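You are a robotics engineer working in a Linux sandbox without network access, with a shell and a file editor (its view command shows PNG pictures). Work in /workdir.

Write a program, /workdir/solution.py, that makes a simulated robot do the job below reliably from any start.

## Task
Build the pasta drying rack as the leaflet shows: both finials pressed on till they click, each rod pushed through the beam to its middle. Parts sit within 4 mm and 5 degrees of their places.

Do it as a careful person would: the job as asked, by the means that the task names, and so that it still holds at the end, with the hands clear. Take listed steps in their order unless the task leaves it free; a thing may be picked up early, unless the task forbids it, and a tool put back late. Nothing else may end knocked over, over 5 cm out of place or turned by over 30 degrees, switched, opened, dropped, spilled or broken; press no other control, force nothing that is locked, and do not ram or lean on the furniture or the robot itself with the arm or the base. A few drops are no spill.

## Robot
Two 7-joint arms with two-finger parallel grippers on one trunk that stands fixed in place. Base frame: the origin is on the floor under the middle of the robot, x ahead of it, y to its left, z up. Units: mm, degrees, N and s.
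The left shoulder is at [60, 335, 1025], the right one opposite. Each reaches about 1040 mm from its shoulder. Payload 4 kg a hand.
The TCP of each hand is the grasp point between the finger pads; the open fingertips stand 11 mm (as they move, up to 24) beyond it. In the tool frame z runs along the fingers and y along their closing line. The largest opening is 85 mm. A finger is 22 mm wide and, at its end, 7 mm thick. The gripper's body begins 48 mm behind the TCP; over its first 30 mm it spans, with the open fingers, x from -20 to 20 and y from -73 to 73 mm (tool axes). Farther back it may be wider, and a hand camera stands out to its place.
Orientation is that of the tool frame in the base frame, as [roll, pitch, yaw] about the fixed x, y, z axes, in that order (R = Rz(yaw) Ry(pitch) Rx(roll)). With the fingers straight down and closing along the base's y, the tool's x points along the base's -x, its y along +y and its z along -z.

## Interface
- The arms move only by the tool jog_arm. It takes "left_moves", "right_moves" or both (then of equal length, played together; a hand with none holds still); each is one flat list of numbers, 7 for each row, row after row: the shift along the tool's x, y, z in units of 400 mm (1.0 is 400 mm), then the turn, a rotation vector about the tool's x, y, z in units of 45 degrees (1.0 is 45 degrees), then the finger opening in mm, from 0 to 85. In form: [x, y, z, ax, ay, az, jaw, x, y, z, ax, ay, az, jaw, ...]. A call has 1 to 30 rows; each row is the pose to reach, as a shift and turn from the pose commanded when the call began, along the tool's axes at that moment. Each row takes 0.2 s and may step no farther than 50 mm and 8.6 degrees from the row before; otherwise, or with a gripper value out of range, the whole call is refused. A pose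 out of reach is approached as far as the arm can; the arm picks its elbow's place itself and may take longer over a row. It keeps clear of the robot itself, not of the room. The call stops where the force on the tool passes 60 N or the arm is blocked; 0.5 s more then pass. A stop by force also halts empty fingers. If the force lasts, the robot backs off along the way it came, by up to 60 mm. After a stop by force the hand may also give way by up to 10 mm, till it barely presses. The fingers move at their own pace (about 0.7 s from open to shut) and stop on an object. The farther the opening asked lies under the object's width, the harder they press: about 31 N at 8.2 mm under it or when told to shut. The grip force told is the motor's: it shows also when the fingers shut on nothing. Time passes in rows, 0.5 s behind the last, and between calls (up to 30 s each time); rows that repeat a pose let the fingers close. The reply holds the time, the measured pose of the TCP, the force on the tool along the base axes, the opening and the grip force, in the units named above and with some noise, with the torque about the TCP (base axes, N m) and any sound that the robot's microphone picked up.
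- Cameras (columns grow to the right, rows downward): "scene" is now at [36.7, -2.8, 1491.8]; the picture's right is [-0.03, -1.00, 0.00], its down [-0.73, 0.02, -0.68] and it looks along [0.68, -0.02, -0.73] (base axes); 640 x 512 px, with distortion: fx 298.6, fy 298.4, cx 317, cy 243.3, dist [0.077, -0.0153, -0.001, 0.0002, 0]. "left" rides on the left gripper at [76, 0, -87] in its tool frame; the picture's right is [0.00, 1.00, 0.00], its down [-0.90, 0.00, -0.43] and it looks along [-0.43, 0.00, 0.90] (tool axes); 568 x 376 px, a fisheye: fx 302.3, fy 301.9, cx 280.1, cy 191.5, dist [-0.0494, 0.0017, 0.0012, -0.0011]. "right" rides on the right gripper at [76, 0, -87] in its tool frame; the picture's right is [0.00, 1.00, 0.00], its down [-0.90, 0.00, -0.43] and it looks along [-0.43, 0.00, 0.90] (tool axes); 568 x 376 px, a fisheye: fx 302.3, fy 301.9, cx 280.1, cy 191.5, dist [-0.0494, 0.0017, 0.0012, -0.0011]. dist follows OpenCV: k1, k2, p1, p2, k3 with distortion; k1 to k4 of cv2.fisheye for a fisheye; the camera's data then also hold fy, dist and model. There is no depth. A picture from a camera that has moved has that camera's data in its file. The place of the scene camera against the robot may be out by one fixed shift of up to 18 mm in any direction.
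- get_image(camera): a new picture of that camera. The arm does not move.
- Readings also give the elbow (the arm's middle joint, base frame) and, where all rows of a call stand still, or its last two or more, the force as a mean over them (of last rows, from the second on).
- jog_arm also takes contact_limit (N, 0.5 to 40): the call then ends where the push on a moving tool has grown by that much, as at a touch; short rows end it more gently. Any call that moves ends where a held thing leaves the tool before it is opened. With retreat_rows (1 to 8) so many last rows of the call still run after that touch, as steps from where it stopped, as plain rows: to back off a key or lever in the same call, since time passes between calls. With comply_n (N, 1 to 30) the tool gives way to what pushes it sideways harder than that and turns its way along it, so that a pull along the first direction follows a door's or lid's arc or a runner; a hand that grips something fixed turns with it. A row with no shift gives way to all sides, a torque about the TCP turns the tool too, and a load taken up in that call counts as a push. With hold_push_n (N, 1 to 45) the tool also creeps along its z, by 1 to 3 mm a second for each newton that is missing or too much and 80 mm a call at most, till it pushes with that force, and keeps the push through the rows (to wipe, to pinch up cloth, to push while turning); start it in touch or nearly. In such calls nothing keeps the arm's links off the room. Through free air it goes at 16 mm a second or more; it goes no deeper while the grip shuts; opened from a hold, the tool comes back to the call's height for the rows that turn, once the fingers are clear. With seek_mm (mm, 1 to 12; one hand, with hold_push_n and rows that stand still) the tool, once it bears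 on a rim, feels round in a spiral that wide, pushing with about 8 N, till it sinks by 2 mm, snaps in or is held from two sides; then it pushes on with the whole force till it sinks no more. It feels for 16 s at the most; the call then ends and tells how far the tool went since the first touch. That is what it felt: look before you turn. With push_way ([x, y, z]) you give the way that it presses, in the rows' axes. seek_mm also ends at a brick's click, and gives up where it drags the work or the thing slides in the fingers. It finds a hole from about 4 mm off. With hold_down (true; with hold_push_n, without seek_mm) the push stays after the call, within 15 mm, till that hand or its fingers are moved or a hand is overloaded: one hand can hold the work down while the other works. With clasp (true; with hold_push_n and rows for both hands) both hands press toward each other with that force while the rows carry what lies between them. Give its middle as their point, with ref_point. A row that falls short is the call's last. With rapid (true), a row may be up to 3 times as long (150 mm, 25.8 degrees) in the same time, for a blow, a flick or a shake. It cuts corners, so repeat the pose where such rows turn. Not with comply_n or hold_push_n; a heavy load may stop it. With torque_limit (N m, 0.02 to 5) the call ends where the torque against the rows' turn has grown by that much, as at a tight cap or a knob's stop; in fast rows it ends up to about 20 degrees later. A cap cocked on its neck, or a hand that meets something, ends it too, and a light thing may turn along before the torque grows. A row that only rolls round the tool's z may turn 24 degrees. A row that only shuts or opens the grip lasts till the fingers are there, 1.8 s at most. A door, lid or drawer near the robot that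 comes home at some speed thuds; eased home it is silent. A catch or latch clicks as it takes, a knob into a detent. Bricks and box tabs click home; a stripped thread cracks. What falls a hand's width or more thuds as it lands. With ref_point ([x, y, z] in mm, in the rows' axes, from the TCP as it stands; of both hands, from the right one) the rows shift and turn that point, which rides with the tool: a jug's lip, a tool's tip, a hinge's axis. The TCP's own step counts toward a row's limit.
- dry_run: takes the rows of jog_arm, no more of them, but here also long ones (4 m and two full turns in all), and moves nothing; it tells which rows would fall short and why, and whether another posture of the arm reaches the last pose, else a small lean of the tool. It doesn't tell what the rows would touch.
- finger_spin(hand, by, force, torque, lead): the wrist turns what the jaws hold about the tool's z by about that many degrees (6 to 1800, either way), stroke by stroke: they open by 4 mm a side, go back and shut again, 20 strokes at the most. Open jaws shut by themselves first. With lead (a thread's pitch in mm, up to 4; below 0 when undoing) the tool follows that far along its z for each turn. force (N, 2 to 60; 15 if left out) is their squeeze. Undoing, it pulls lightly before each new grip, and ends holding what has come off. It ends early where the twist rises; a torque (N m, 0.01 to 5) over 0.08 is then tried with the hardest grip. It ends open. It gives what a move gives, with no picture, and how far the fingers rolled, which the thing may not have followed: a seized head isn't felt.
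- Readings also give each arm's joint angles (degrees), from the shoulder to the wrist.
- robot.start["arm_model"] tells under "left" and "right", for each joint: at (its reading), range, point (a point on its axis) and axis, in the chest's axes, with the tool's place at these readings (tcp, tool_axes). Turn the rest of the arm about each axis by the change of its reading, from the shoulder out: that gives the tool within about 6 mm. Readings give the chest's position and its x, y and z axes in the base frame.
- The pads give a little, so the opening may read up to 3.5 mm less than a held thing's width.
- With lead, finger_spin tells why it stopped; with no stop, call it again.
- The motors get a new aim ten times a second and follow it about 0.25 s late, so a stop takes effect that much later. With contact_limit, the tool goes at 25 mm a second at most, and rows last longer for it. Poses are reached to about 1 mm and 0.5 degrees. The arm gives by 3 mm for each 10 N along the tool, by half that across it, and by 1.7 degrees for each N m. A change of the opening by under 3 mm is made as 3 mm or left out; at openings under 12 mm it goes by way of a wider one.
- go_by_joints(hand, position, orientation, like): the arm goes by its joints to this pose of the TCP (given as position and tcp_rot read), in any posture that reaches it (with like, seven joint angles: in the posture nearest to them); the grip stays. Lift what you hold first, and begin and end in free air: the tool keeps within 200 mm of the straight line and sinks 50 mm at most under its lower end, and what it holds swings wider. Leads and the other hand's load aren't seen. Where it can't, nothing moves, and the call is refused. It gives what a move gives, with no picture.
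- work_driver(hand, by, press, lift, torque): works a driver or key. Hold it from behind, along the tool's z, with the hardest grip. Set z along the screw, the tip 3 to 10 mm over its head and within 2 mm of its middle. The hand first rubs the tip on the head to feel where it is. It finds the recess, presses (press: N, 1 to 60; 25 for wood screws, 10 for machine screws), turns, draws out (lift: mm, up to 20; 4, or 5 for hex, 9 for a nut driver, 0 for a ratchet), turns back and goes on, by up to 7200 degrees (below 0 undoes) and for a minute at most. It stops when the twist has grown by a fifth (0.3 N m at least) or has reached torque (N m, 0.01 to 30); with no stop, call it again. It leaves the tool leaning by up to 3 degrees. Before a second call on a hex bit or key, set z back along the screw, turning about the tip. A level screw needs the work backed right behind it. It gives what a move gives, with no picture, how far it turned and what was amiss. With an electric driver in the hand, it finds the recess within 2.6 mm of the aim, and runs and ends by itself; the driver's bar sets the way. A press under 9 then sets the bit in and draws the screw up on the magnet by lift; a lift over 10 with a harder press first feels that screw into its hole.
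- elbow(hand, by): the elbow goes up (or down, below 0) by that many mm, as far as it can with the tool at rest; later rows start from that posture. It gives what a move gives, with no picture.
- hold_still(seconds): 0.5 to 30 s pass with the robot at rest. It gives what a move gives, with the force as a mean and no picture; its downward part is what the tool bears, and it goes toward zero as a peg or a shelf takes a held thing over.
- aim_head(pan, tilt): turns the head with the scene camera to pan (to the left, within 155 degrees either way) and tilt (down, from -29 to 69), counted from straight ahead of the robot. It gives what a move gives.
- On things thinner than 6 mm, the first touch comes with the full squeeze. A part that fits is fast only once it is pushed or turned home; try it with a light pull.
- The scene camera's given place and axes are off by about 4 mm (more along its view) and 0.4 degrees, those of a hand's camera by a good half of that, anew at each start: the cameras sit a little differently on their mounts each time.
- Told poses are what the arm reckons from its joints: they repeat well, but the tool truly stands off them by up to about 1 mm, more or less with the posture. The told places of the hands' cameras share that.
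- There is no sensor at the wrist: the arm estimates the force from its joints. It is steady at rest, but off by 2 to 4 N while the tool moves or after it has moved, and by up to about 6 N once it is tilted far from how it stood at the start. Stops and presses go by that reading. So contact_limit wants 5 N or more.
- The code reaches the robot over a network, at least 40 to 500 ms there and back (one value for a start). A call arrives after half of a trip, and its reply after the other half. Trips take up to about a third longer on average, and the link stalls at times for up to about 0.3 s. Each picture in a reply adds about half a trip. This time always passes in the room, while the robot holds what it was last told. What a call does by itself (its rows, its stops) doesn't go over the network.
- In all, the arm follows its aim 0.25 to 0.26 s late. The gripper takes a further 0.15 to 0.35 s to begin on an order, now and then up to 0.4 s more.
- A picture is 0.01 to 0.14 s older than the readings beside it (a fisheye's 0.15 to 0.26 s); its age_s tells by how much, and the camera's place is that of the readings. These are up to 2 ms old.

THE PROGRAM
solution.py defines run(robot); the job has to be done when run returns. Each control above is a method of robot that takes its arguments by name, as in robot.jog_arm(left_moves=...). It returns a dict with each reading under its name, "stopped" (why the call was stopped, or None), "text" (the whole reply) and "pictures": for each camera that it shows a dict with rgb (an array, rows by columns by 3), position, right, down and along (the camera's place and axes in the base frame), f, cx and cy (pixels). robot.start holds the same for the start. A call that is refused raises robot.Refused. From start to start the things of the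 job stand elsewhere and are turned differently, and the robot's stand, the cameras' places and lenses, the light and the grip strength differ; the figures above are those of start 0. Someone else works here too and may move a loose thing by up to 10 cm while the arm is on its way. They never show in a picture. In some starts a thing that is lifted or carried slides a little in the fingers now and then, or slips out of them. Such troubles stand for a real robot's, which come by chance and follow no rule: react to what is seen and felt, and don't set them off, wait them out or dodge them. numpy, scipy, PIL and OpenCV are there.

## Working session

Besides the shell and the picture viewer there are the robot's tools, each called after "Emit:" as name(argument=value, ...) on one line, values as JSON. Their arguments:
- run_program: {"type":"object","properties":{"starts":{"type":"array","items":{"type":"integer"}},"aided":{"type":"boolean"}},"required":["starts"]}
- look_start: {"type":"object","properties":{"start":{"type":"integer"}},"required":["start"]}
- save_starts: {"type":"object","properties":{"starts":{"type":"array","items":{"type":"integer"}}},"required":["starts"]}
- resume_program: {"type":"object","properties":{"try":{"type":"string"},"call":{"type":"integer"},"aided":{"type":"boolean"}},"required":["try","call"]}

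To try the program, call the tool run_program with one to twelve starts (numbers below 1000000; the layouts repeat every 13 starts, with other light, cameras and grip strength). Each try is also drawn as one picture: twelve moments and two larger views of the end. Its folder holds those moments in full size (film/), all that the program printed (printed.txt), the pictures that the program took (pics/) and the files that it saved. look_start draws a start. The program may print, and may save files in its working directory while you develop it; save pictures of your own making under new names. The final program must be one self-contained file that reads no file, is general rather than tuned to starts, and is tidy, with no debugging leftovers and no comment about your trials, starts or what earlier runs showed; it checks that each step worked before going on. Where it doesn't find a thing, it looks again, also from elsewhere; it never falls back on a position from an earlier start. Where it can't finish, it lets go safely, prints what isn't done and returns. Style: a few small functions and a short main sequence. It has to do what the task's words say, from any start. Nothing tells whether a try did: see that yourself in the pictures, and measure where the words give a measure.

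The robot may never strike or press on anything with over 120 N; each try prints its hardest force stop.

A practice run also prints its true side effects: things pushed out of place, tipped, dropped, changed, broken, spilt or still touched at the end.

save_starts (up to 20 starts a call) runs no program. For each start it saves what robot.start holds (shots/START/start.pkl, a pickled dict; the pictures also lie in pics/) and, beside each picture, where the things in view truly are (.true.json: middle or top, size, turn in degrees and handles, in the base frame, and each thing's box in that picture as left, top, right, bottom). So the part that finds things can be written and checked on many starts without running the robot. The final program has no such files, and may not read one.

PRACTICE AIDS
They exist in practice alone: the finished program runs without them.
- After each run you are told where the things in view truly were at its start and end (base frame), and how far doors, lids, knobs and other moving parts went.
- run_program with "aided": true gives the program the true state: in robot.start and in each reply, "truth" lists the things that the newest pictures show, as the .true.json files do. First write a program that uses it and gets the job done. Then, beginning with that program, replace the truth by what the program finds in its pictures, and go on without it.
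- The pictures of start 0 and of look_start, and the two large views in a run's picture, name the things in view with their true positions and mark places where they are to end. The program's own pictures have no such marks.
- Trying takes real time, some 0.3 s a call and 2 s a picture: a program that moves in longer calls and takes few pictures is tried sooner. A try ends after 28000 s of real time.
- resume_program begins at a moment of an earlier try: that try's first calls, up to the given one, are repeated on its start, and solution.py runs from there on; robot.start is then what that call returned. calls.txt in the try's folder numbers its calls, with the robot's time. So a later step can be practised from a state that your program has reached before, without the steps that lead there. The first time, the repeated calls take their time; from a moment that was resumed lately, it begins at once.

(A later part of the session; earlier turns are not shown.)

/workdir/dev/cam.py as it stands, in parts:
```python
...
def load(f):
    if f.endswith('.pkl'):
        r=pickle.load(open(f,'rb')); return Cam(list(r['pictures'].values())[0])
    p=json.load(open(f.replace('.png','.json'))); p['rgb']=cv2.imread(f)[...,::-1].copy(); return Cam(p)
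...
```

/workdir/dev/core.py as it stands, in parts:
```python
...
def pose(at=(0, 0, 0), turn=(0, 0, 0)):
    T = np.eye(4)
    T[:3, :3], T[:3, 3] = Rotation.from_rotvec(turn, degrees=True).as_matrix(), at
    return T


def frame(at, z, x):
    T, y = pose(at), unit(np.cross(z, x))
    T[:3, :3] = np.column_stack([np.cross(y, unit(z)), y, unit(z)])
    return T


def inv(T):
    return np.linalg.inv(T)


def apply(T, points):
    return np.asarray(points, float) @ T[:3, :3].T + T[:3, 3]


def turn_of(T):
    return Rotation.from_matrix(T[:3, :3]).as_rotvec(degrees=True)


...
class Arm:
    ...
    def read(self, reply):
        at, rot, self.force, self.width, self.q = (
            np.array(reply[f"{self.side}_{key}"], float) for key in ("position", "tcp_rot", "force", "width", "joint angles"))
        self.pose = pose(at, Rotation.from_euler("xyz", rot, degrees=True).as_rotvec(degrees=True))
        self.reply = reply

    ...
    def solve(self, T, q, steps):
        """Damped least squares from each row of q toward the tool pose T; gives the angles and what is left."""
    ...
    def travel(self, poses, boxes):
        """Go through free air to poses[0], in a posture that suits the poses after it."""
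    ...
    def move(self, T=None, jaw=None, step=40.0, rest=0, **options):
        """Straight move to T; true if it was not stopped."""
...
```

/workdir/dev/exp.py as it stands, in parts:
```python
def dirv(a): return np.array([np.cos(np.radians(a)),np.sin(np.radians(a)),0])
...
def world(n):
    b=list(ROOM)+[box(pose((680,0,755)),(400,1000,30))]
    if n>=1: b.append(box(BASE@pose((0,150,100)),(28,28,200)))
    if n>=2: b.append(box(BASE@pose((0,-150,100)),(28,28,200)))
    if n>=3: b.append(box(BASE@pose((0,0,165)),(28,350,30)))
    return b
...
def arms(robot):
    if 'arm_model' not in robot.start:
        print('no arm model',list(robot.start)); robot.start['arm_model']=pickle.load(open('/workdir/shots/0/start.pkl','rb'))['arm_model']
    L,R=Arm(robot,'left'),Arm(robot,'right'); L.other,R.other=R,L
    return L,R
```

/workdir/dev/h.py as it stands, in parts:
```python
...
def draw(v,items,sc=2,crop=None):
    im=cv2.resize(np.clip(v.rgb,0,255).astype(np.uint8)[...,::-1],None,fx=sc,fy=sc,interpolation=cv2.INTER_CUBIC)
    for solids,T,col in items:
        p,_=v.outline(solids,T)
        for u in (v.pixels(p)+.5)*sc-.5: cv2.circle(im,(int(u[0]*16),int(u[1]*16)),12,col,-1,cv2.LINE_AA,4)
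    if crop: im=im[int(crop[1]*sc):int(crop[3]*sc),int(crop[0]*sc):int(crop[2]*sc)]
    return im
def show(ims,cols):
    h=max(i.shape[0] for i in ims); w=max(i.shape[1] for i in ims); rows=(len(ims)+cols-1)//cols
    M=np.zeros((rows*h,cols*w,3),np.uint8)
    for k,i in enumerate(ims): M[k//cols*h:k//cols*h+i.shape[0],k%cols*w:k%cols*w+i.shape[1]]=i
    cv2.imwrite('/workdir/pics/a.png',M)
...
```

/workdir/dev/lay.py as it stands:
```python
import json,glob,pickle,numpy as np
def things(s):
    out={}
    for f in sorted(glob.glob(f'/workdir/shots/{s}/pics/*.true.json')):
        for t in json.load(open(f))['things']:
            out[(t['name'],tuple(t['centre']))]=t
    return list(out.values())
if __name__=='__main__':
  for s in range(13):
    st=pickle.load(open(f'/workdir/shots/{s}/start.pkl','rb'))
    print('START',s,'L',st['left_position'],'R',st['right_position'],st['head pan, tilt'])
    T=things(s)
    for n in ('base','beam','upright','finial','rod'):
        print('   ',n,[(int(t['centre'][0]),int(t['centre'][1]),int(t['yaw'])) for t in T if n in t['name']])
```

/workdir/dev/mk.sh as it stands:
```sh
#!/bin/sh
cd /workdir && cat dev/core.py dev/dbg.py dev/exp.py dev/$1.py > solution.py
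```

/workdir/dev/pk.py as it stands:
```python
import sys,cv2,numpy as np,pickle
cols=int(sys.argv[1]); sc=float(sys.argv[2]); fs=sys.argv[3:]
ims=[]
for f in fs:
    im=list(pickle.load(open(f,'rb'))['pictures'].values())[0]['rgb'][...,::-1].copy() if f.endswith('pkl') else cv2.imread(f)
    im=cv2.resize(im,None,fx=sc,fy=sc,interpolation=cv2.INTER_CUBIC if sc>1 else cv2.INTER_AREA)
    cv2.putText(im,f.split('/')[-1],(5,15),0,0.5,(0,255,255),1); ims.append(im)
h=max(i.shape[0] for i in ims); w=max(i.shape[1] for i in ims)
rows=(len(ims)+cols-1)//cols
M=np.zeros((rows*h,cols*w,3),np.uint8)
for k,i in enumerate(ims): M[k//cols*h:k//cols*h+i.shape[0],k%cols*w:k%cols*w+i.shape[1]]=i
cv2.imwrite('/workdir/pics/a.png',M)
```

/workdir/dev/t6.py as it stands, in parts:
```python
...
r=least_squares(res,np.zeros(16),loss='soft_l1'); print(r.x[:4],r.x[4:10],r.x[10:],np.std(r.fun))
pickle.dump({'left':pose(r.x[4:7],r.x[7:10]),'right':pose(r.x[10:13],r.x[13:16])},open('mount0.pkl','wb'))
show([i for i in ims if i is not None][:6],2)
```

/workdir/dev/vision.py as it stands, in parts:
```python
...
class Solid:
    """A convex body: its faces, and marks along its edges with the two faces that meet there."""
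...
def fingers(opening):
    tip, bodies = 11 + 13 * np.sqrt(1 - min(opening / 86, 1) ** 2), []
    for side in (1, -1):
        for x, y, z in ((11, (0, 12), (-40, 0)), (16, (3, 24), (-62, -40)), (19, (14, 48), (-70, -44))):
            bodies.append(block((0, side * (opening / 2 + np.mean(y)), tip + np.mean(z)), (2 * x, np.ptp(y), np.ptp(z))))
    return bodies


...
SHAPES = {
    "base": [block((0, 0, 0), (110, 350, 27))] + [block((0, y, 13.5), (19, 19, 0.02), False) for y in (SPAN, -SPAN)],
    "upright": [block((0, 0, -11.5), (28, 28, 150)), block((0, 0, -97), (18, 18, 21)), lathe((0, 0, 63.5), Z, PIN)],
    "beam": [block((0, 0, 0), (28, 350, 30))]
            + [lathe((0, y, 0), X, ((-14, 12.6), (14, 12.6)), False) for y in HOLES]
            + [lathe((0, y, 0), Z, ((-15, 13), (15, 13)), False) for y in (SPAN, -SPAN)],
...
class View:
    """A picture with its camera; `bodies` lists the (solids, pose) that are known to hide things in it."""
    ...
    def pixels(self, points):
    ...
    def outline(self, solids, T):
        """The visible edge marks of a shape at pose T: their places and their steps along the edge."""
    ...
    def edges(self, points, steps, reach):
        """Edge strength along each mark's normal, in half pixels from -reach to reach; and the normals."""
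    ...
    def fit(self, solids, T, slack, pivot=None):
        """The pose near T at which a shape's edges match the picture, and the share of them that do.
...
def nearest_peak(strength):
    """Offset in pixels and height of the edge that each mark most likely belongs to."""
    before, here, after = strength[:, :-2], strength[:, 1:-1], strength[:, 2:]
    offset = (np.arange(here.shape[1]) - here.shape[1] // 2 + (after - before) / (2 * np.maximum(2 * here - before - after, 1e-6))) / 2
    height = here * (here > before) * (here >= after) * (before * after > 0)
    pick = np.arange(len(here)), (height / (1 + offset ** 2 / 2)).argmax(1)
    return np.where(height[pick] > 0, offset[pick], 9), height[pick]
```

View /workdir/pics/a.png

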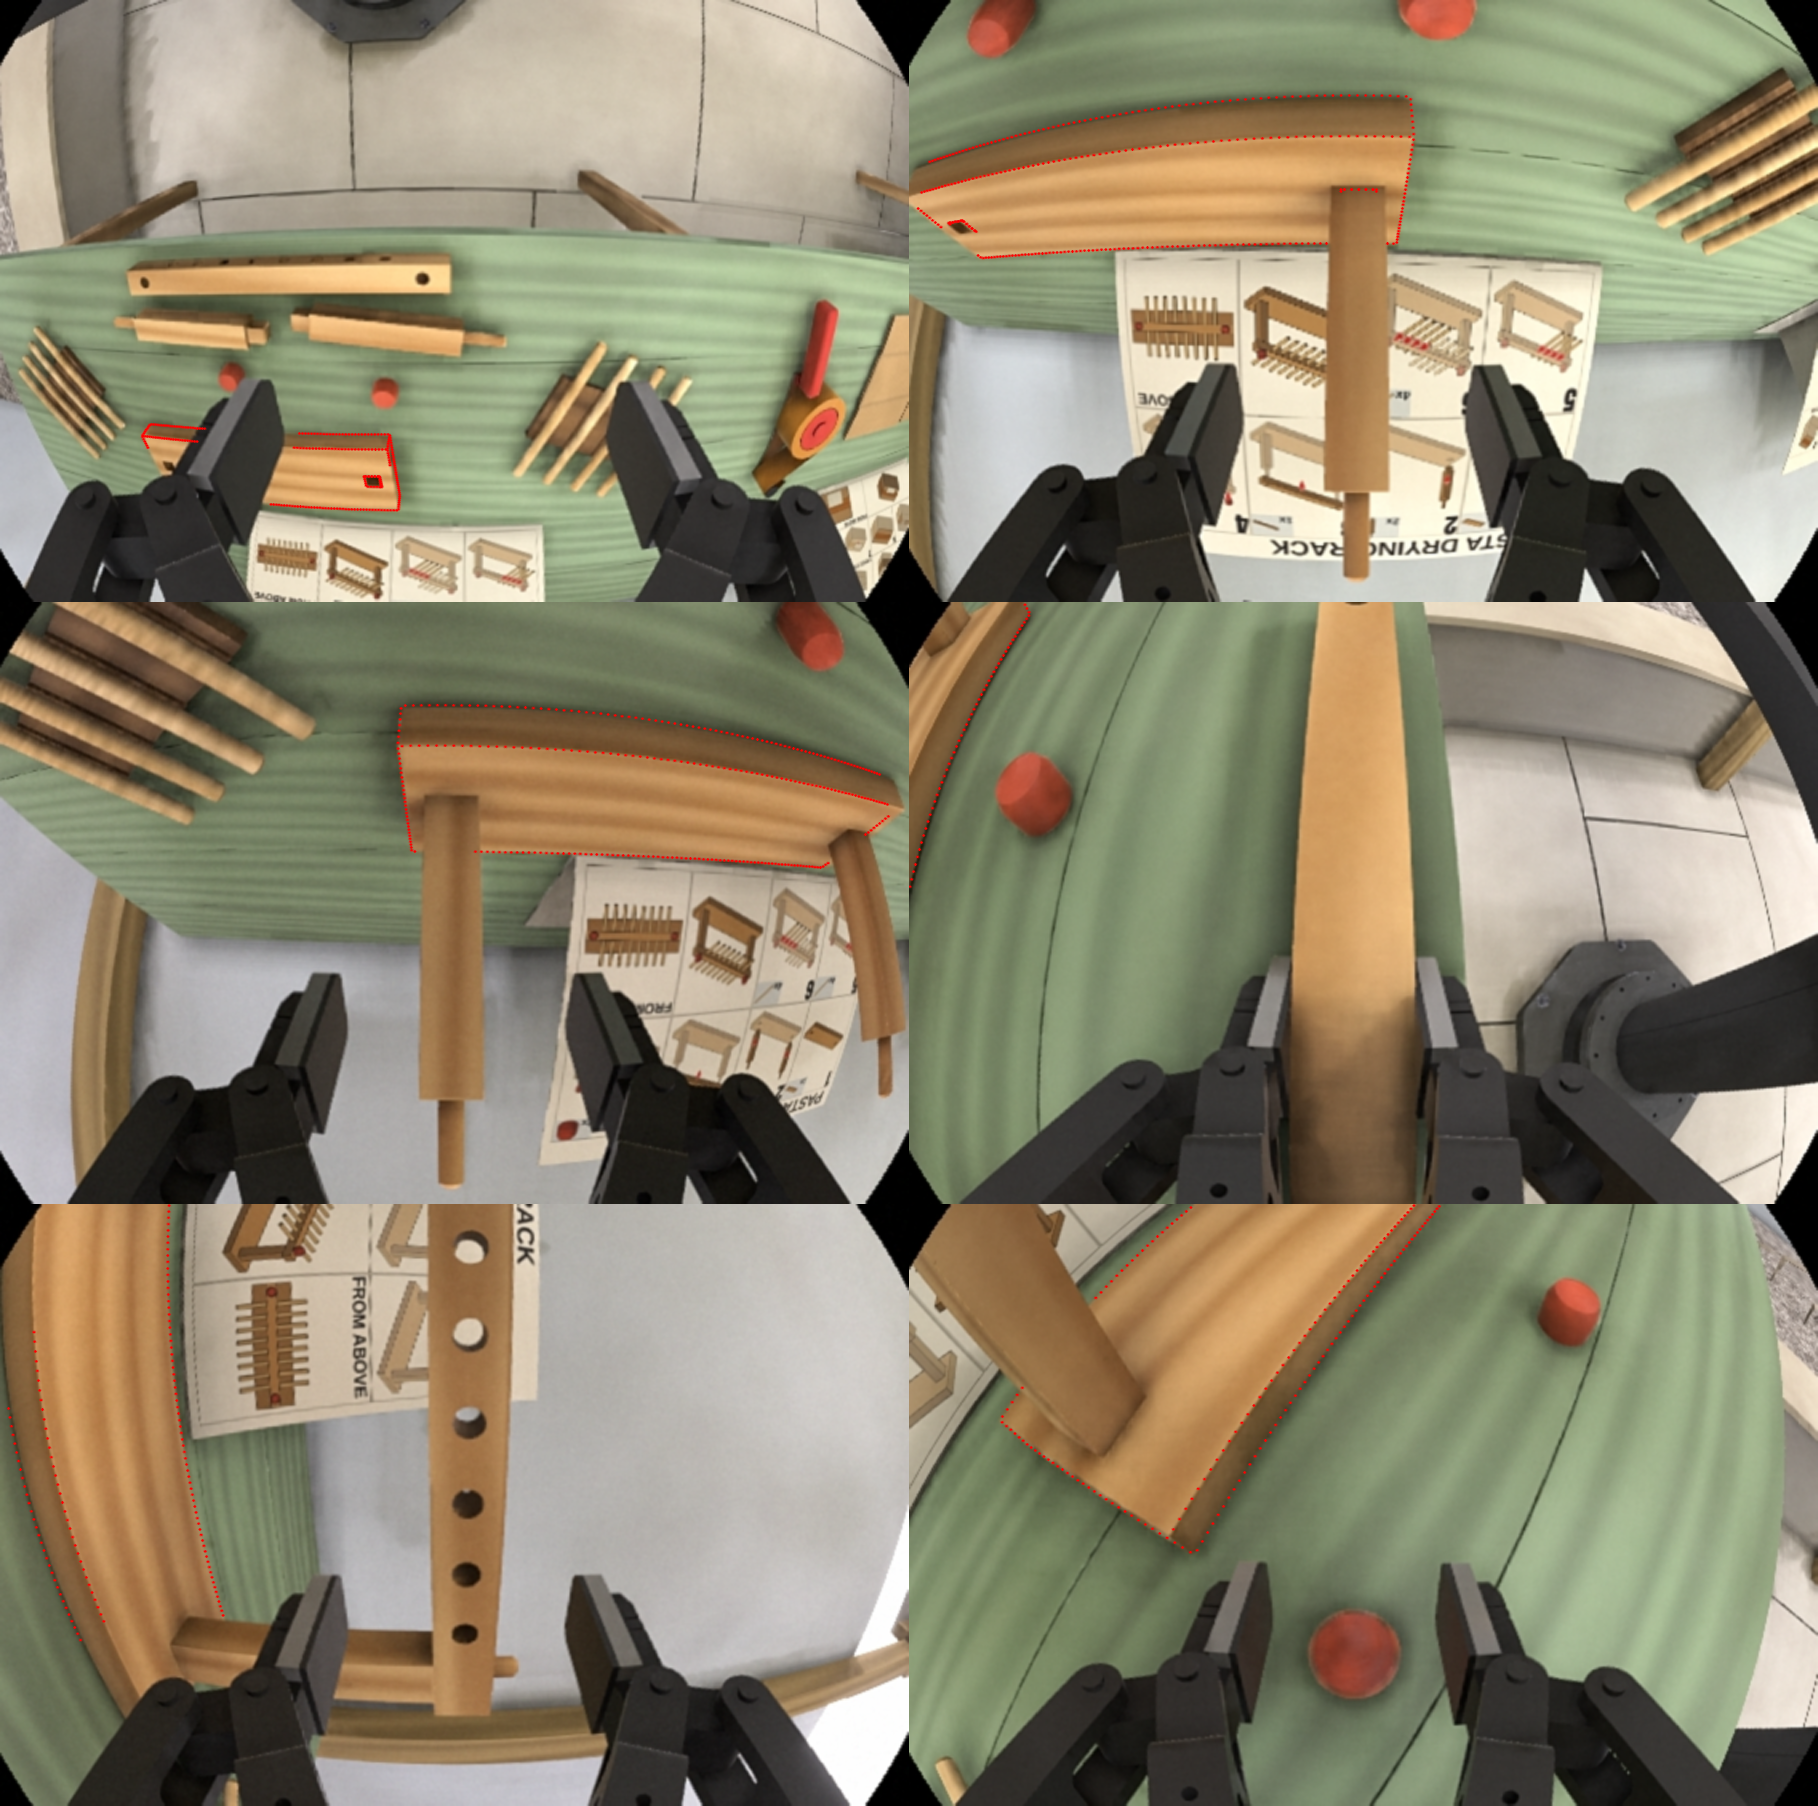

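```bash
cd /workdir && cat > dev/dbg.py <<'E'


import pickle
def LOG(a, tag, extra=''):
    r = a.reply; h = a.side
    e = (a.pose - a.aim)[:3, 3]; w = turn_of(a.pose @ inv(a.aim))
    more = {k: v for k, v in r.items() if k not in ('stopped', 'text', 't', 'truth', 'pictures') and not k.startswith(('left_', 'right_', 'chest', 'head', 'left joints', 'right joints', 'stopped'))}
    print(f"  {r['t']:6.1f} {h[0]} {tag} {r[h+'_position']} e{np.round(e,1).tolist()} {np.round(np.linalg.norm(w),1)} F{r[h+'_force']} w{r[h+'_width']}/{r[h+'_finger_force']} q{np.round(a.q).astype(int).tolist()} {extra} {(r['stopped'] or '')[:70]} {more or ''}")
def _wrap(cls, name, after):
    old = getattr(cls, name)
    def new(self, *a, **k):
        try: out = old(self, *a, **k)
        except Exception as e:
            print('  EXC', name, type(e).__name__, str(e)[:150]); raise
        after(self, out, a, k); return out
    setattr(cls, name, new)
_wrap(Arm, 'swing', lambda s, o, a, k: LOG(s, 'gbj', np.round(a[0]).astype(int).tolist()))
_wrap(Arm, 'move', lambda s, o, a, k: LOG(s, 'move', {x: y for x, y in k.items() if x == 'contact_limit'} or ''))
def truth(r, names=None):
    for t in r.get('truth', []):
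        if names is None or any(n in t['name'] for n in names): print('    TRUE', t['name'], t['centre'], t['yaw'], t['tilt'], t['foot_top_z'])
def snap(a, tag, cam=None, names=None):
    a.read(a.robot.hold_still(seconds=0.5))
    r = a.robot.get_image(camera=cam or a.side); r['last'] = a.reply; r['pose'] = a.pose
    pickle.dump(r, open(tag + '.pkl', 'wb'))
    if names: truth(r, names)
    return r
E
cat > dev/e9.py <<'E'
def views(a,tag,world,targets):
    for k,(c,yaw,el,d,roll) in enumerate(targets):
        look=dirv(yaw)*np.cos(np.radians(el))-Z*np.sin(np.radians(el))
        C=frame(np.array(c)-look*d,look,Z+1e-3*dirv(yaw))@pose(turn=(0,0,roll))@pose(turn=(0,12,0))
        T=C@pose((-76,0,87))
        try: a.travel([T],world)
        except Trouble as e: print('skip',k,e); continue
        snap(a,'%s%s%d'%(tag,a.side,k))
def run(robot):
    L,R=arms(robot); W=world(3)
    L.move(jaw=85); R.move(jaw=85)
    c=(794,-82,860)
    views(L,'c',W,[(c,-10,45,330,0),(c,-10,45,330,90),(c,-10,45,330,180),(c,-40,35,330,0),(c,-70,40,380,0),(c,-60,55,330,90),(c,0,25,330,0),((786,68,950),0,20,220,0),((786,68,950),-60,15,220,0),((723,357,756),-20,70,230,0),((723,357,756),-20,70,230,90),((723,357,756),-20,70,230,180)])
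    L.travel([frame((600,330,1000),-Z,-Y)],W)
    views(R,'c',W,[(c,10,45,330,0),(c,10,45,330,90),(c,10,45,330,-90),(c,10,45,330,180),(c,40,35,330,0),(c,70,40,380,0),(c,0,25,330,0),((801,-232,950),0,20,220,0),((801,-232,950),50,15,220,0),((700,-400,756),0,70,230,0),((700,-400,756),0,70,230,90)])
E
dev/mk.sh e9; tail -2 runs/015_start0/calls.txt
```

```text
174 291.3 s jog_arm
175 291.4 s get_image
```

Emit:
resume_program(try="015_start0", call=174, aided=true)

```text
start 0: the program ran to its end; ended at 454 s after 93 calls; force stops 0; side effects: none; picture: runs/017_start0/film.png
truly, at the start (base frame, mm): pasta rack base middle [794.0, -82.0, 753.0], turned -87.0 degrees; rack upright middle [584.0, 108.0, 754.0], turned -97.0 degrees; rack upright middle [584.0, -137.0, 754.0], turned -92.0 degrees; rack beam middle [523.0, -15.0, 755.0], turned 90.0 degrees; drying rod middle [739.0, 395.0, 756.0], turned -112.0 degrees; drying rod middle [723.0, 357.0, 756.0], turned -112.0 degrees; drying rod middle [707.0, 318.0, 756.0], turned -112.0 degrees; drying rod middle [691.0, 279.0, 756.0], turned -112.0 degrees; drying rod middle [670.0, -365.0, 756.0], turned -51.0 degrees; drying rod middle [696.0, -397.0, 756.0], turned -51.0 degrees; drying rod middle [723.0, -430.0, 756.0], turned -51.0 degrees; drying rod middle [749.0, -463.0, 756.0], turned -51.0 degrees; rack finial middle [662.0, 90.0, 754.0], turned -144.0 degrees; rack finial middle [649.0, -89.0, 754.0], turned -161.0 degrees
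truly, at the end (base frame, mm): pasta rack base middle [794.0, -82.0, 753.0], turned -87.0 degrees; rack upright middle [786.0, 68.0, 853.0], turned -177.0 degrees; rack upright middle [801.0, -232.0, 853.0], turned 2.0 degrees; rack beam middle [794.0, -82.0, 932.0], turned 93.0 degrees; drying rod middle [739.0, 395.0, 756.0], turned -112.0 degrees; drying rod middle [723.0, 357.0, 756.0], turned -112.0 degrees; drying rod middle [707.0, 318.0, 756.0], turned -112.0 degrees; drying rod middle [788.0, 34.0, 932.0], turned -87.0 degrees; drying rod middle [670.0, -365.0, 756.0], turned -51.0 degrees; drying rod middle [696.0, -397.0, 756.0], turned -51.0 degrees; drying rod middle [723.0, -430.0, 756.0], turned -51.0 degrees; drying rod middle [749.0, -463.0, 756.0], turned -51.0 degrees; rack finial middle [786.0, 68.0, 961.0], turned -81.0 degrees; rack finial middle [801.0, -232.0, 961.0], turned 169.0 degrees; rod rest middle [710.0, -414.0, 746.0], turned -51.0 degrees; rod rest middle [715.0, 337.0, 746.0], turned -112.0 degrees
ere; nothing moved
  EXC swing Refused it found no way there; nothing moved
  EXC swing Refused it found no way there; nothing moved
   416.9 r gbj [736.5, -191.7, 1070.3] e[-0.0, 0.1, -0.1] 0.1 F[1.4, -1.0, 1.7] w85.3/0.1 q[0, 56, 29, 78, 67, -101, -46] [0, 56, 29, 78, 67, -101, -46]  
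  EXC swing Refused it found no way there; nothing moved
   418.5 r gbj [748.4, -141.8, 1116.3] e[0.5, 0.3, 0.6] 0.3 F[1.7, -1.5, -0.5] w85.3/0.0 q[3, 56, 18, 85, 52, -99, -36] [4, 56, 20, 85, 51, -101, -37]  
   420.1 r gbj [754.0, -115.7, 1135.7] e[0.2, -0.2, 0.1] 0.3 F[0.1, -0.4, 0.9] w85.3/0.1 q[7, 56, 9, 93, 36, -99, -27] [8, 57, 12, 93, 34, -100, -28]  
   421.7 r gbj [751.9, -101.6, 1124.5] e[-0.0, -0.3, -0.4] 0.1 F[1.6, 0.3, 2.0] w85.3/0.0 q[11, 57, 2, 100, 19, -99, -18] [12, 57, 3, 100, 18, -100, -20]  
   423.3 r gbj [736.1, -90.7, 1086.0] e[0.1, -0.0, 0.1] 0.2 F[0.7, -0.5, 0.4] w85.3/0.1 q[16, 57, -5, 108, 2, -99, -11] [16, 57, -5, 108, 2, -99, -11]  
   424.9 r gbj [699.2, -81.4, 1027.6] e[-0.6, -0.4, -0.1] 0.3 F[2.6, -0.7, 0.2] w85.3/0.0 q[21, 57, -13, 115, -15, -99, -3] [20, 57, -14, 115, -15, -99, -2]  
   426.5 r gbj [640.5, -75.9, 962.6] e[-0.1, -0.1, -0.7] 0.3 F[2.3, 1.1, 1.5] w85.3/0.1 q[26, 57, -20, 122, -32, -97, 5] [24, 57, -22, 122, -31, -98, 7]  
   428.1 r gbj [561.8, -81.5, 905.3] e[-0.8, 0.5, -0.5] 0.3 F[2.4, 0.2, 0.5] w85.3/0.1 q[29, 57, -30, 130, -48, -97, 15] [28, 57, -31, 130, -48, -97, 15]  
   431.7 r gbj [669.9, -232.6, 938.0] e[0.1, -0.6, 0.1] 0.3 F[3.0, 0.0, 0.4] w85.3/0.0 q[6, 51, -15, 130, -17, -86, 11] [5, 52, -17, 130, -17, -87, 12]  
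   436.2 r gbj [745.2, -376.1, 908.6] e[-0.1, -0.3, -0.1] 0.1 F[2.7, 1.9, 0.6] w85.3/0.0 q[-16, 62, 3, 112, 33, -86, -8] [-15, 62, 4, 112, 32, -87, -9]  
   439.2 r gbj [717.4, -331.1, 926.5] e[-0.3, 0.2, 0.0] 0.4 F[1.1, 0.4, 1.9] w85.3/0.0 q[-23, 62, 7, 91, 76, -87, -28] [-22, 62, 9, 91, 76, -88, -28]  
   442.2 r gbj [668.4, -105.8, 932.7] e[0.1, 0.2, 0.2] 0.1 F[2.3, -1.2, 1.3] w85.3/0.1 q[1, 54, 10, 103, 69, -79, -47] [2, 55, 12, 103, 68, -81, -47]  
   445.7 r gbj [602.3, -400.2, 858.0] e[-0.7, -0.2, -0.1] 0.4 F[3.0, 0.5, 0.1] w85.3/0.1 q[12, 34, 32, 118, 88, -23, -84] [15, 34, 36, 117, 89, -25, -86]  
   450.1 r gbj [683.6, -459.1, 913.0] e[-0.0, -0.4, 0.3] 0.2 F[1.8, 0.4, -0.3] w85.3/0.1 q[18, 36, 30, 105, 38, 5, -85] [17, 36, 30, 105, 41, 5, -88]  
   453.2 r gbj [656.1, -343.5, 877.1] e[0.3, 0.2, -0.2] 0.1 F[2.0, -0.4, 0.7] w85.3/0.0 q[23, 39, 28, 93, -7, 32, -91] [23, 39, 27, 93, -6, 32, -91]
```

```bash
cd /workdir/runs/017_start0 && grep -v gbj printed.txt | cut -c1-200; python ../../dev/pk.py 4 0.85 $(ls -v c*.pkl)
```

```text
   292.7 l move [676.0, 27.6, 1003.5] e[0.4, -0.2, -0.1] 0.0 F[-1.6, -0.6, 1.6] w85.3/0.0 q[15, 40, -40, 85, -102, -54, 90]   
   294.0 r move [600.1, -380.1, 1000.1] e[-0.1, -0.1, 0.3] 0.5 F[1.4, -0.3, 0.1] w85.3/0.1 q[22, 41, 56, 70, -33, 85, 119]   
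skip 5 the left arm does not reach
  EXC swing Refused it found no way there; nothing moved
  EXC swing Refused it found no way there; nothing moved
  EXC swing Refused it found no way there; nothing moved
  EXC swing Refused it found no way there; nothing moved
  EXC swing Refused it found no way there; nothing moved
```

View /workdir/pics/a.png

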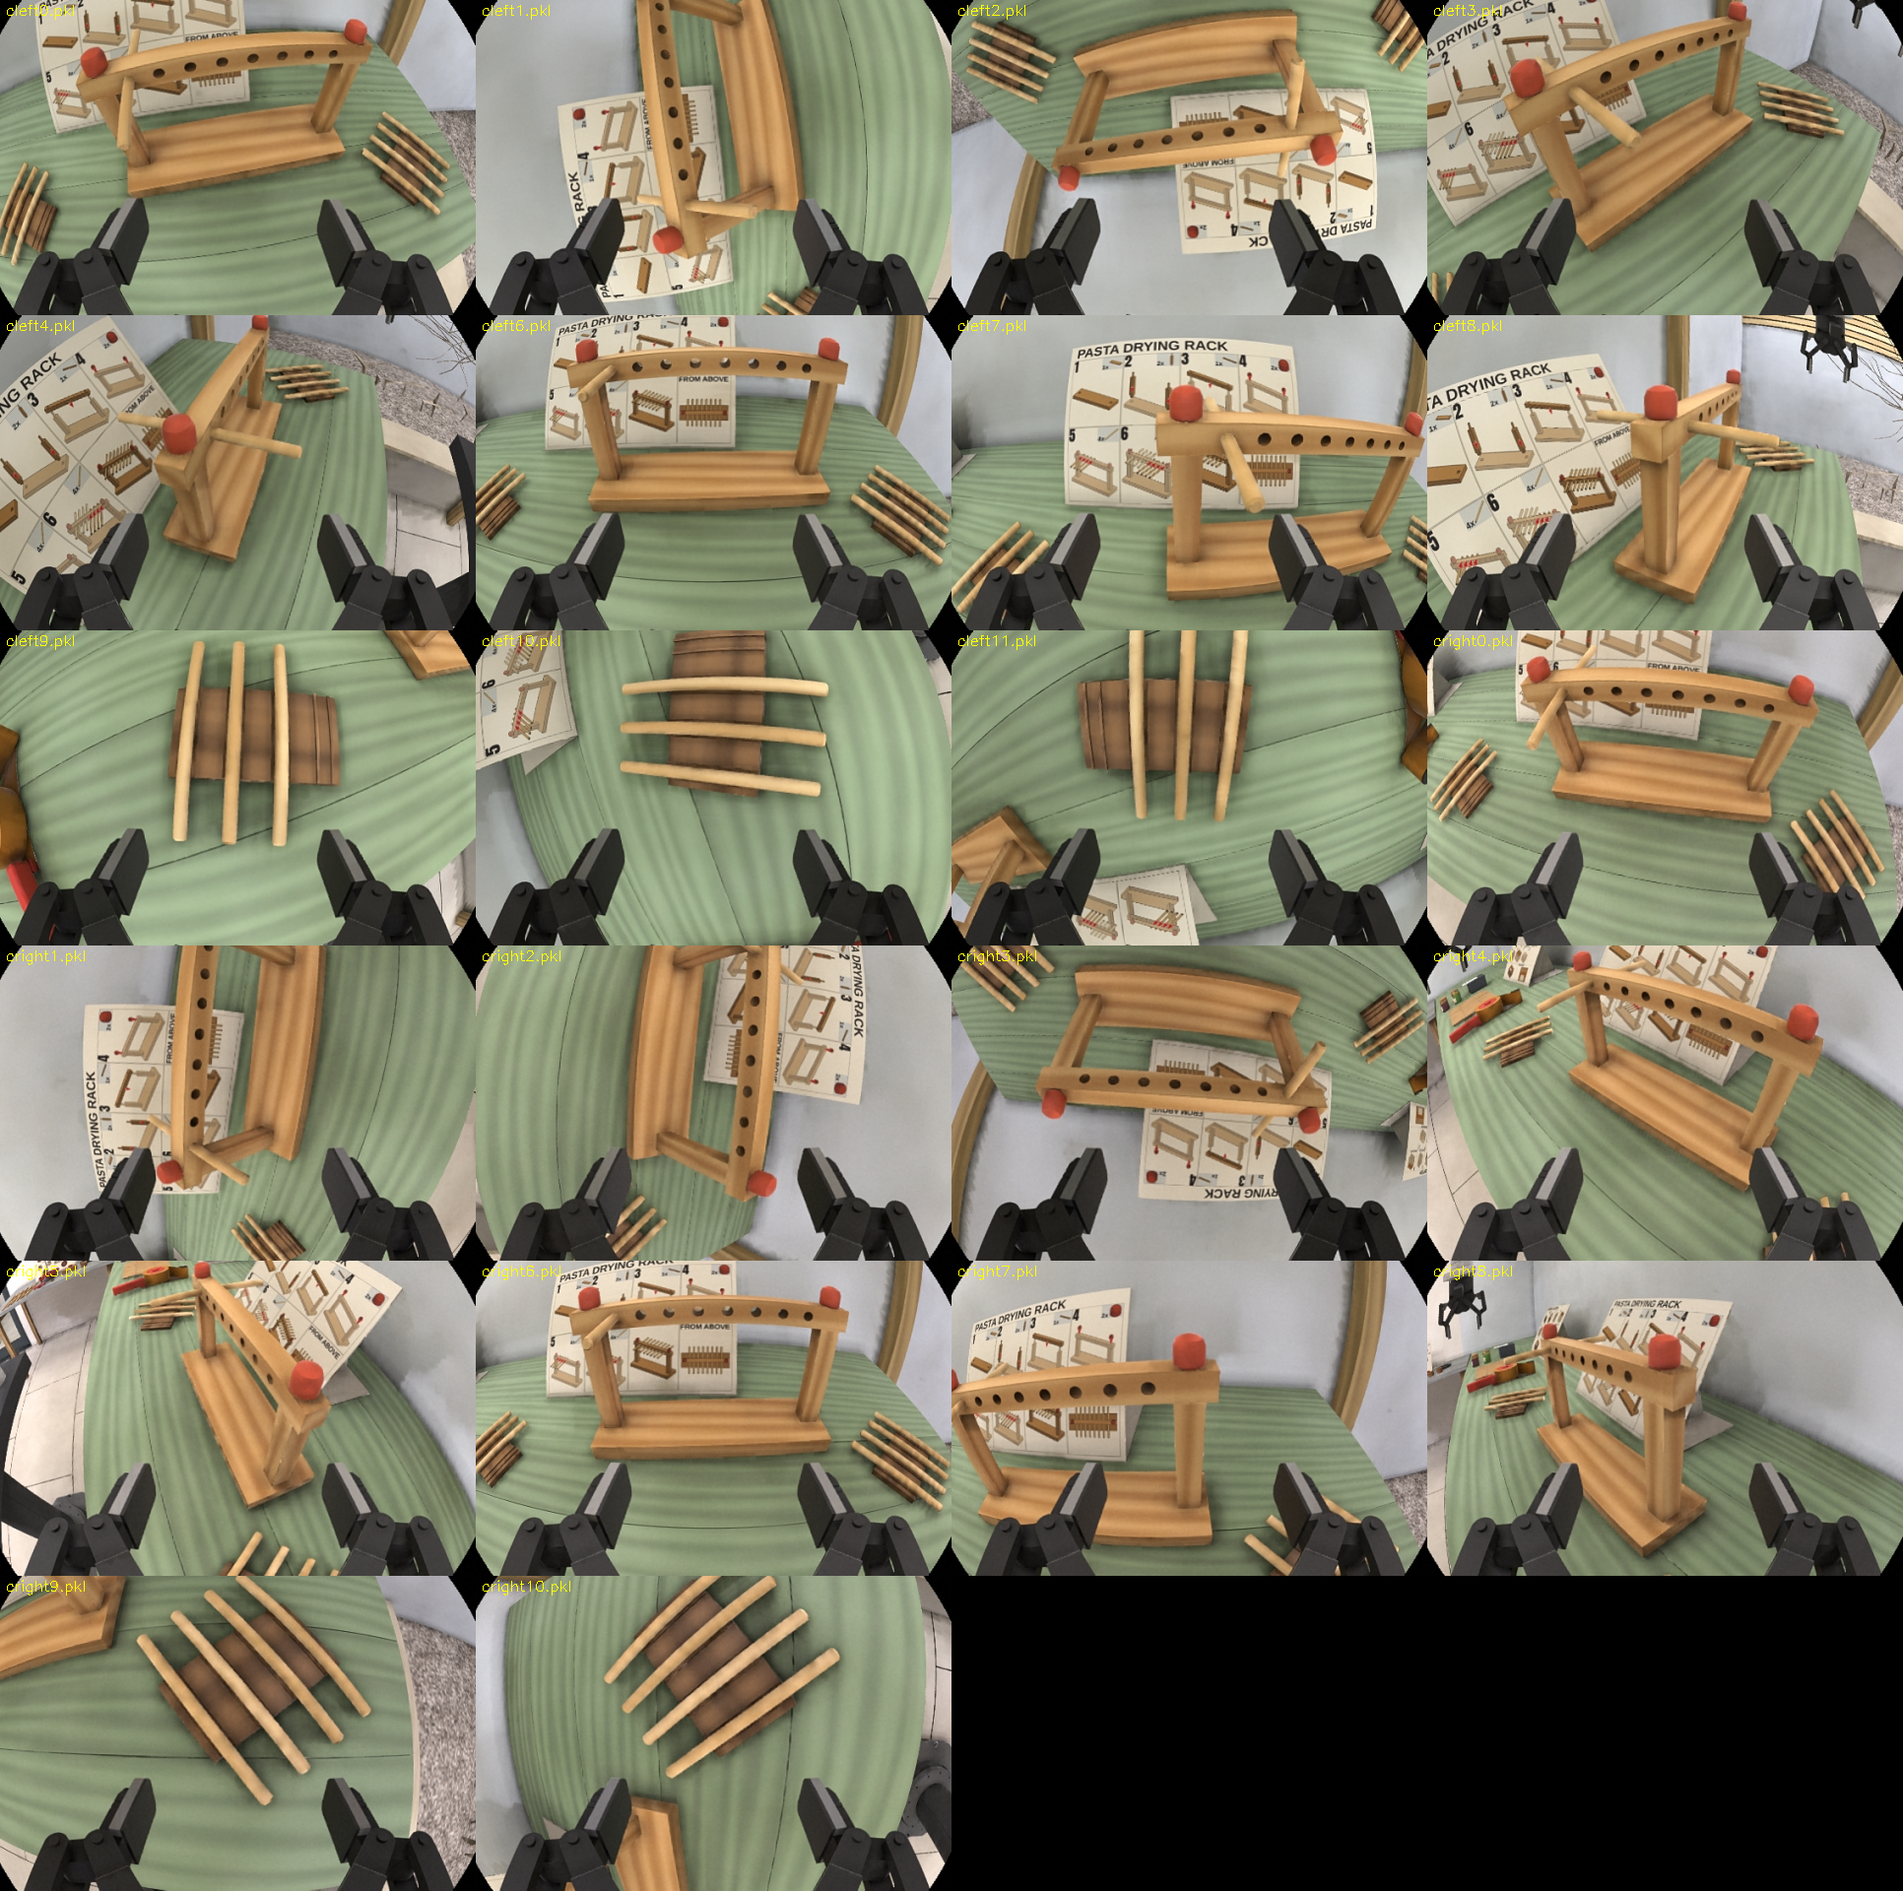

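```bash
cd /workdir/dev && cat > t7.py <<'E'
from h import *
from scipy.optimize import least_squares
B0=pose((794,-82,753.5),(0,0,2.9)); BE=B0@pose((0,0,178.5))
parts=[('base',B0),('upright',B0@pose((0,150,100))),('upright',B0@pose((0,-150,100))),('beam',BE),('finial',BE@pose((0,150,29))),('finial',BE@pose((0,-150,29))),('rod',BE@pose((0,115.5,0)))]
parts+=[('rod',pose((x,y,756),(0,0,a))) for x,y,a in ((739,395,-22),(723,357,-22),(707,318,-22),(670,-365,39),(696,-397,39),(723,-430,39),(749,-463,39))]
obs=[];pics=[];ims=[]
for f in sorted(glob.glob('/workdir/runs/017_start0/c*.pkl')):
    r=pickle.load(open(f,'rb')); side,pic=list(r['pictures'].items())[0]
    v=View(pic); pics.append((side,v)); items=[]
    v.bodies=[(fingers(85),r['pose'])]+[(SHAPES[k],T) for k,T in parts]
    rack=[Solid(apply(inv(B0)@T,s.corners),s.hides) for k,T in parts[:4] for s in SHAPES[k]] if 0 else None
    D=np.eye(4)
    for j in (3,0,1,2)+tuple(range(4,len(parts))):
        k,T=parts[j]
        if j>6 and np.linalg.norm(T[:3,3]-v.pose[:3,3])>300: continue
        if j<=6 and any(n in f for n in ('t9','t10','t11')): continue
        F,q=v.fit(SHAPES[k],D@T,(4,4,4,.5,.5,.5) if j==3 or j==7 or j==10 else (2,2,2,.3,.3,.3),v.pose if j==3 else None)
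        if j==3: D=F@inv(T); v.bodies=[(fingers(85),r['pose'])]+[(SHAPES[k_],D@T_) for k_,T_ in parts]
        p,st=v.outline(SHAPES[k],F)
        if len(p)<12 or q<.4: continue
        s,n=v.edges(p,st,3); o,h=nearest_peak(s); ok=(abs(o)<1.5)&(h>10)
        w=np.linalg.norm(v.pixels(p+.01*st)-v.pixels(p),axis=1).clip(0,.05)/.05
        obs.append((len(pics)-1,j,apply(inv(F),p[ok]),v.pixels(p[ok])+o[ok,None]*n[ok],n[ok],np.sqrt(w[ok]),st[ok]@F[:3,:3]))
        items.append((SHAPES[k],F,(255,0,0)))
    ims.append(draw(v,items,1.7))
show([ims[i] for i in (0,6,8,9,16,19)],2)
kinds=['base','upright','beam','finial','rod']; NP=len(parts); NI=len(pics)
poses=[v.pose.copy() for s,v in pics]
def px(v,C,P):
    p=apply(inv(C),P); r=np.hypot(p[:,:1],p[:,1:2]); a=np.arctan2(r,p[:,2:]); return p[:,:2]/r*a*np.polyval([*v.dist[::-1],1],a*a)*v.focal+v.middle
def unpack(x): return x[:12].reshape(2,6),x[12:27].reshape(5,3),x[27:27+6*NP].reshape(-1,6),x[27+6*NP:].reshape(-1,6)
half={'base':(55,175,13.5),'upright':(14,14,107),'beam':(14,175,15),'finial':(14,14,14),'rod':(100,6,6)}
def res(x,detail=False):
    M,S,P,I=unpack(x); out=[]
    Cs=[poses[i]@pose(*I[i].reshape(2,3))@pose(*M[int(s=='right')].reshape(2,3)) for i,(s,v) in enumerate(pics)]
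    Ts=[T@pose(*P[j].reshape(2,3)) for j,(k,T) in enumerate(parts)]
    for i,j,loc,uv,n,w,_ in obs:
        k=parts[j][0]; out.append(((px(pics[i][1],Cs[i],apply(Ts[j],loc*(1+S[kinds.index(k)]/half[k])))-uv)*n).sum(1)*w)
    if detail: return out
    return np.concatenate(out+[(I/(.6,.6,.6,.08,.08,.08)).ravel(),(P/(1,1,.5,.3,.3,.5)).ravel()*.5,(S/np.array([(1,.05,1),(1,1,.3),(1,.05,1),(1,1,1),(1,1,1)])).ravel()])
x=np.zeros(27+6*NP+6*NI)
for it in range(5):
    r0=res(x); J=np.array([(res(x+1e-3*e)-r0)/1e-3 for e in np.eye(len(x))]).T
    w=1/(1+(r0/.5)**2); w[-(6*NI+6*NP+15):]=1
    x=x-np.linalg.solve(J.T*w@J,J.T*w@r0)
M,S,P,I=unpack(x); print('mount',M); print(dict(zip(kinds,S.round(2).tolist()))); print(P); print(I.std(0), np.median(abs(res(x))))
pickle.dump({'left':pose(*M[0].reshape(2,3)),'right':pose(*M[1].reshape(2,3))},open('mount0.pkl','wb'))
Cs=[poses[i]@pose(*I[i].reshape(2,3))@pose(*M[int(s=='right')].reshape(2,3)) for i,(s,v) in enumerate(pics)]
pickle.dump((Cs,[(k,T@pose(*P[j].reshape(2,3))) for j,(k,T) in enumerate(parts)]),open('ba.pkl','wb'))
E
time python t7.py
```

```text
mount [[ 1.26 -0.16  4.86 -0.19 -0.07 -0.21]
 [-2.1  -1.76  2.29 -0.17 -0.   -0.19]]
{'base': [-0.26, 0.02, -1.22], 'upright': [-0.18, 0.0, 0.0], 'beam': [0.04, -0.02, -0.03], 'finial': [0.21, 0.18, -0.94], 'rod': [-0.57, -0.03, 0.07]}
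[[-0.19  0.39  1.25 -0.02 -0.43  0.11]
 [-0.59  0.4   0.07  0.02  0.1  -0.36]
 [ 0.33  0.21  0.15  0.   -0.03 -0.86]
 [ 0.17  0.75  0.2  -0.02  0.07  0.08]
 [-0.45  0.47 -0.89 -0.03  0.05  0.08]
 [ 0.24  0.39 -0.73 -0.04  0.06 -0.01]
 [-0.49  0.92 -0.21  0.02  0.03  0.57]
 [-0.32  0.27 -0.    0.02 -0.07 -0.27]
 [ 0.08 -0.54  0.05  0.    0.04 -0.27]
 [ 0.16 -0.47 -0.05  0.   -0.01 -0.24]
 [ 1.11  0.46  0.28 -0.   -0.11 -0.28]
 [ 0.87 -0.42  0.26  0.02 -0.04 -0.28]
 [ 0.68  0.13  0.1   0.   -0.01 -0.25]
 [ 0.71  0.09 -0.03  0.   -0.08 -0.22]]
[0.24 0.28 0.23 0.04 0.03 0.02] 0.09588354524299983
real	0m14.353s
user	0m20.851s
sys	0m0.255s
```

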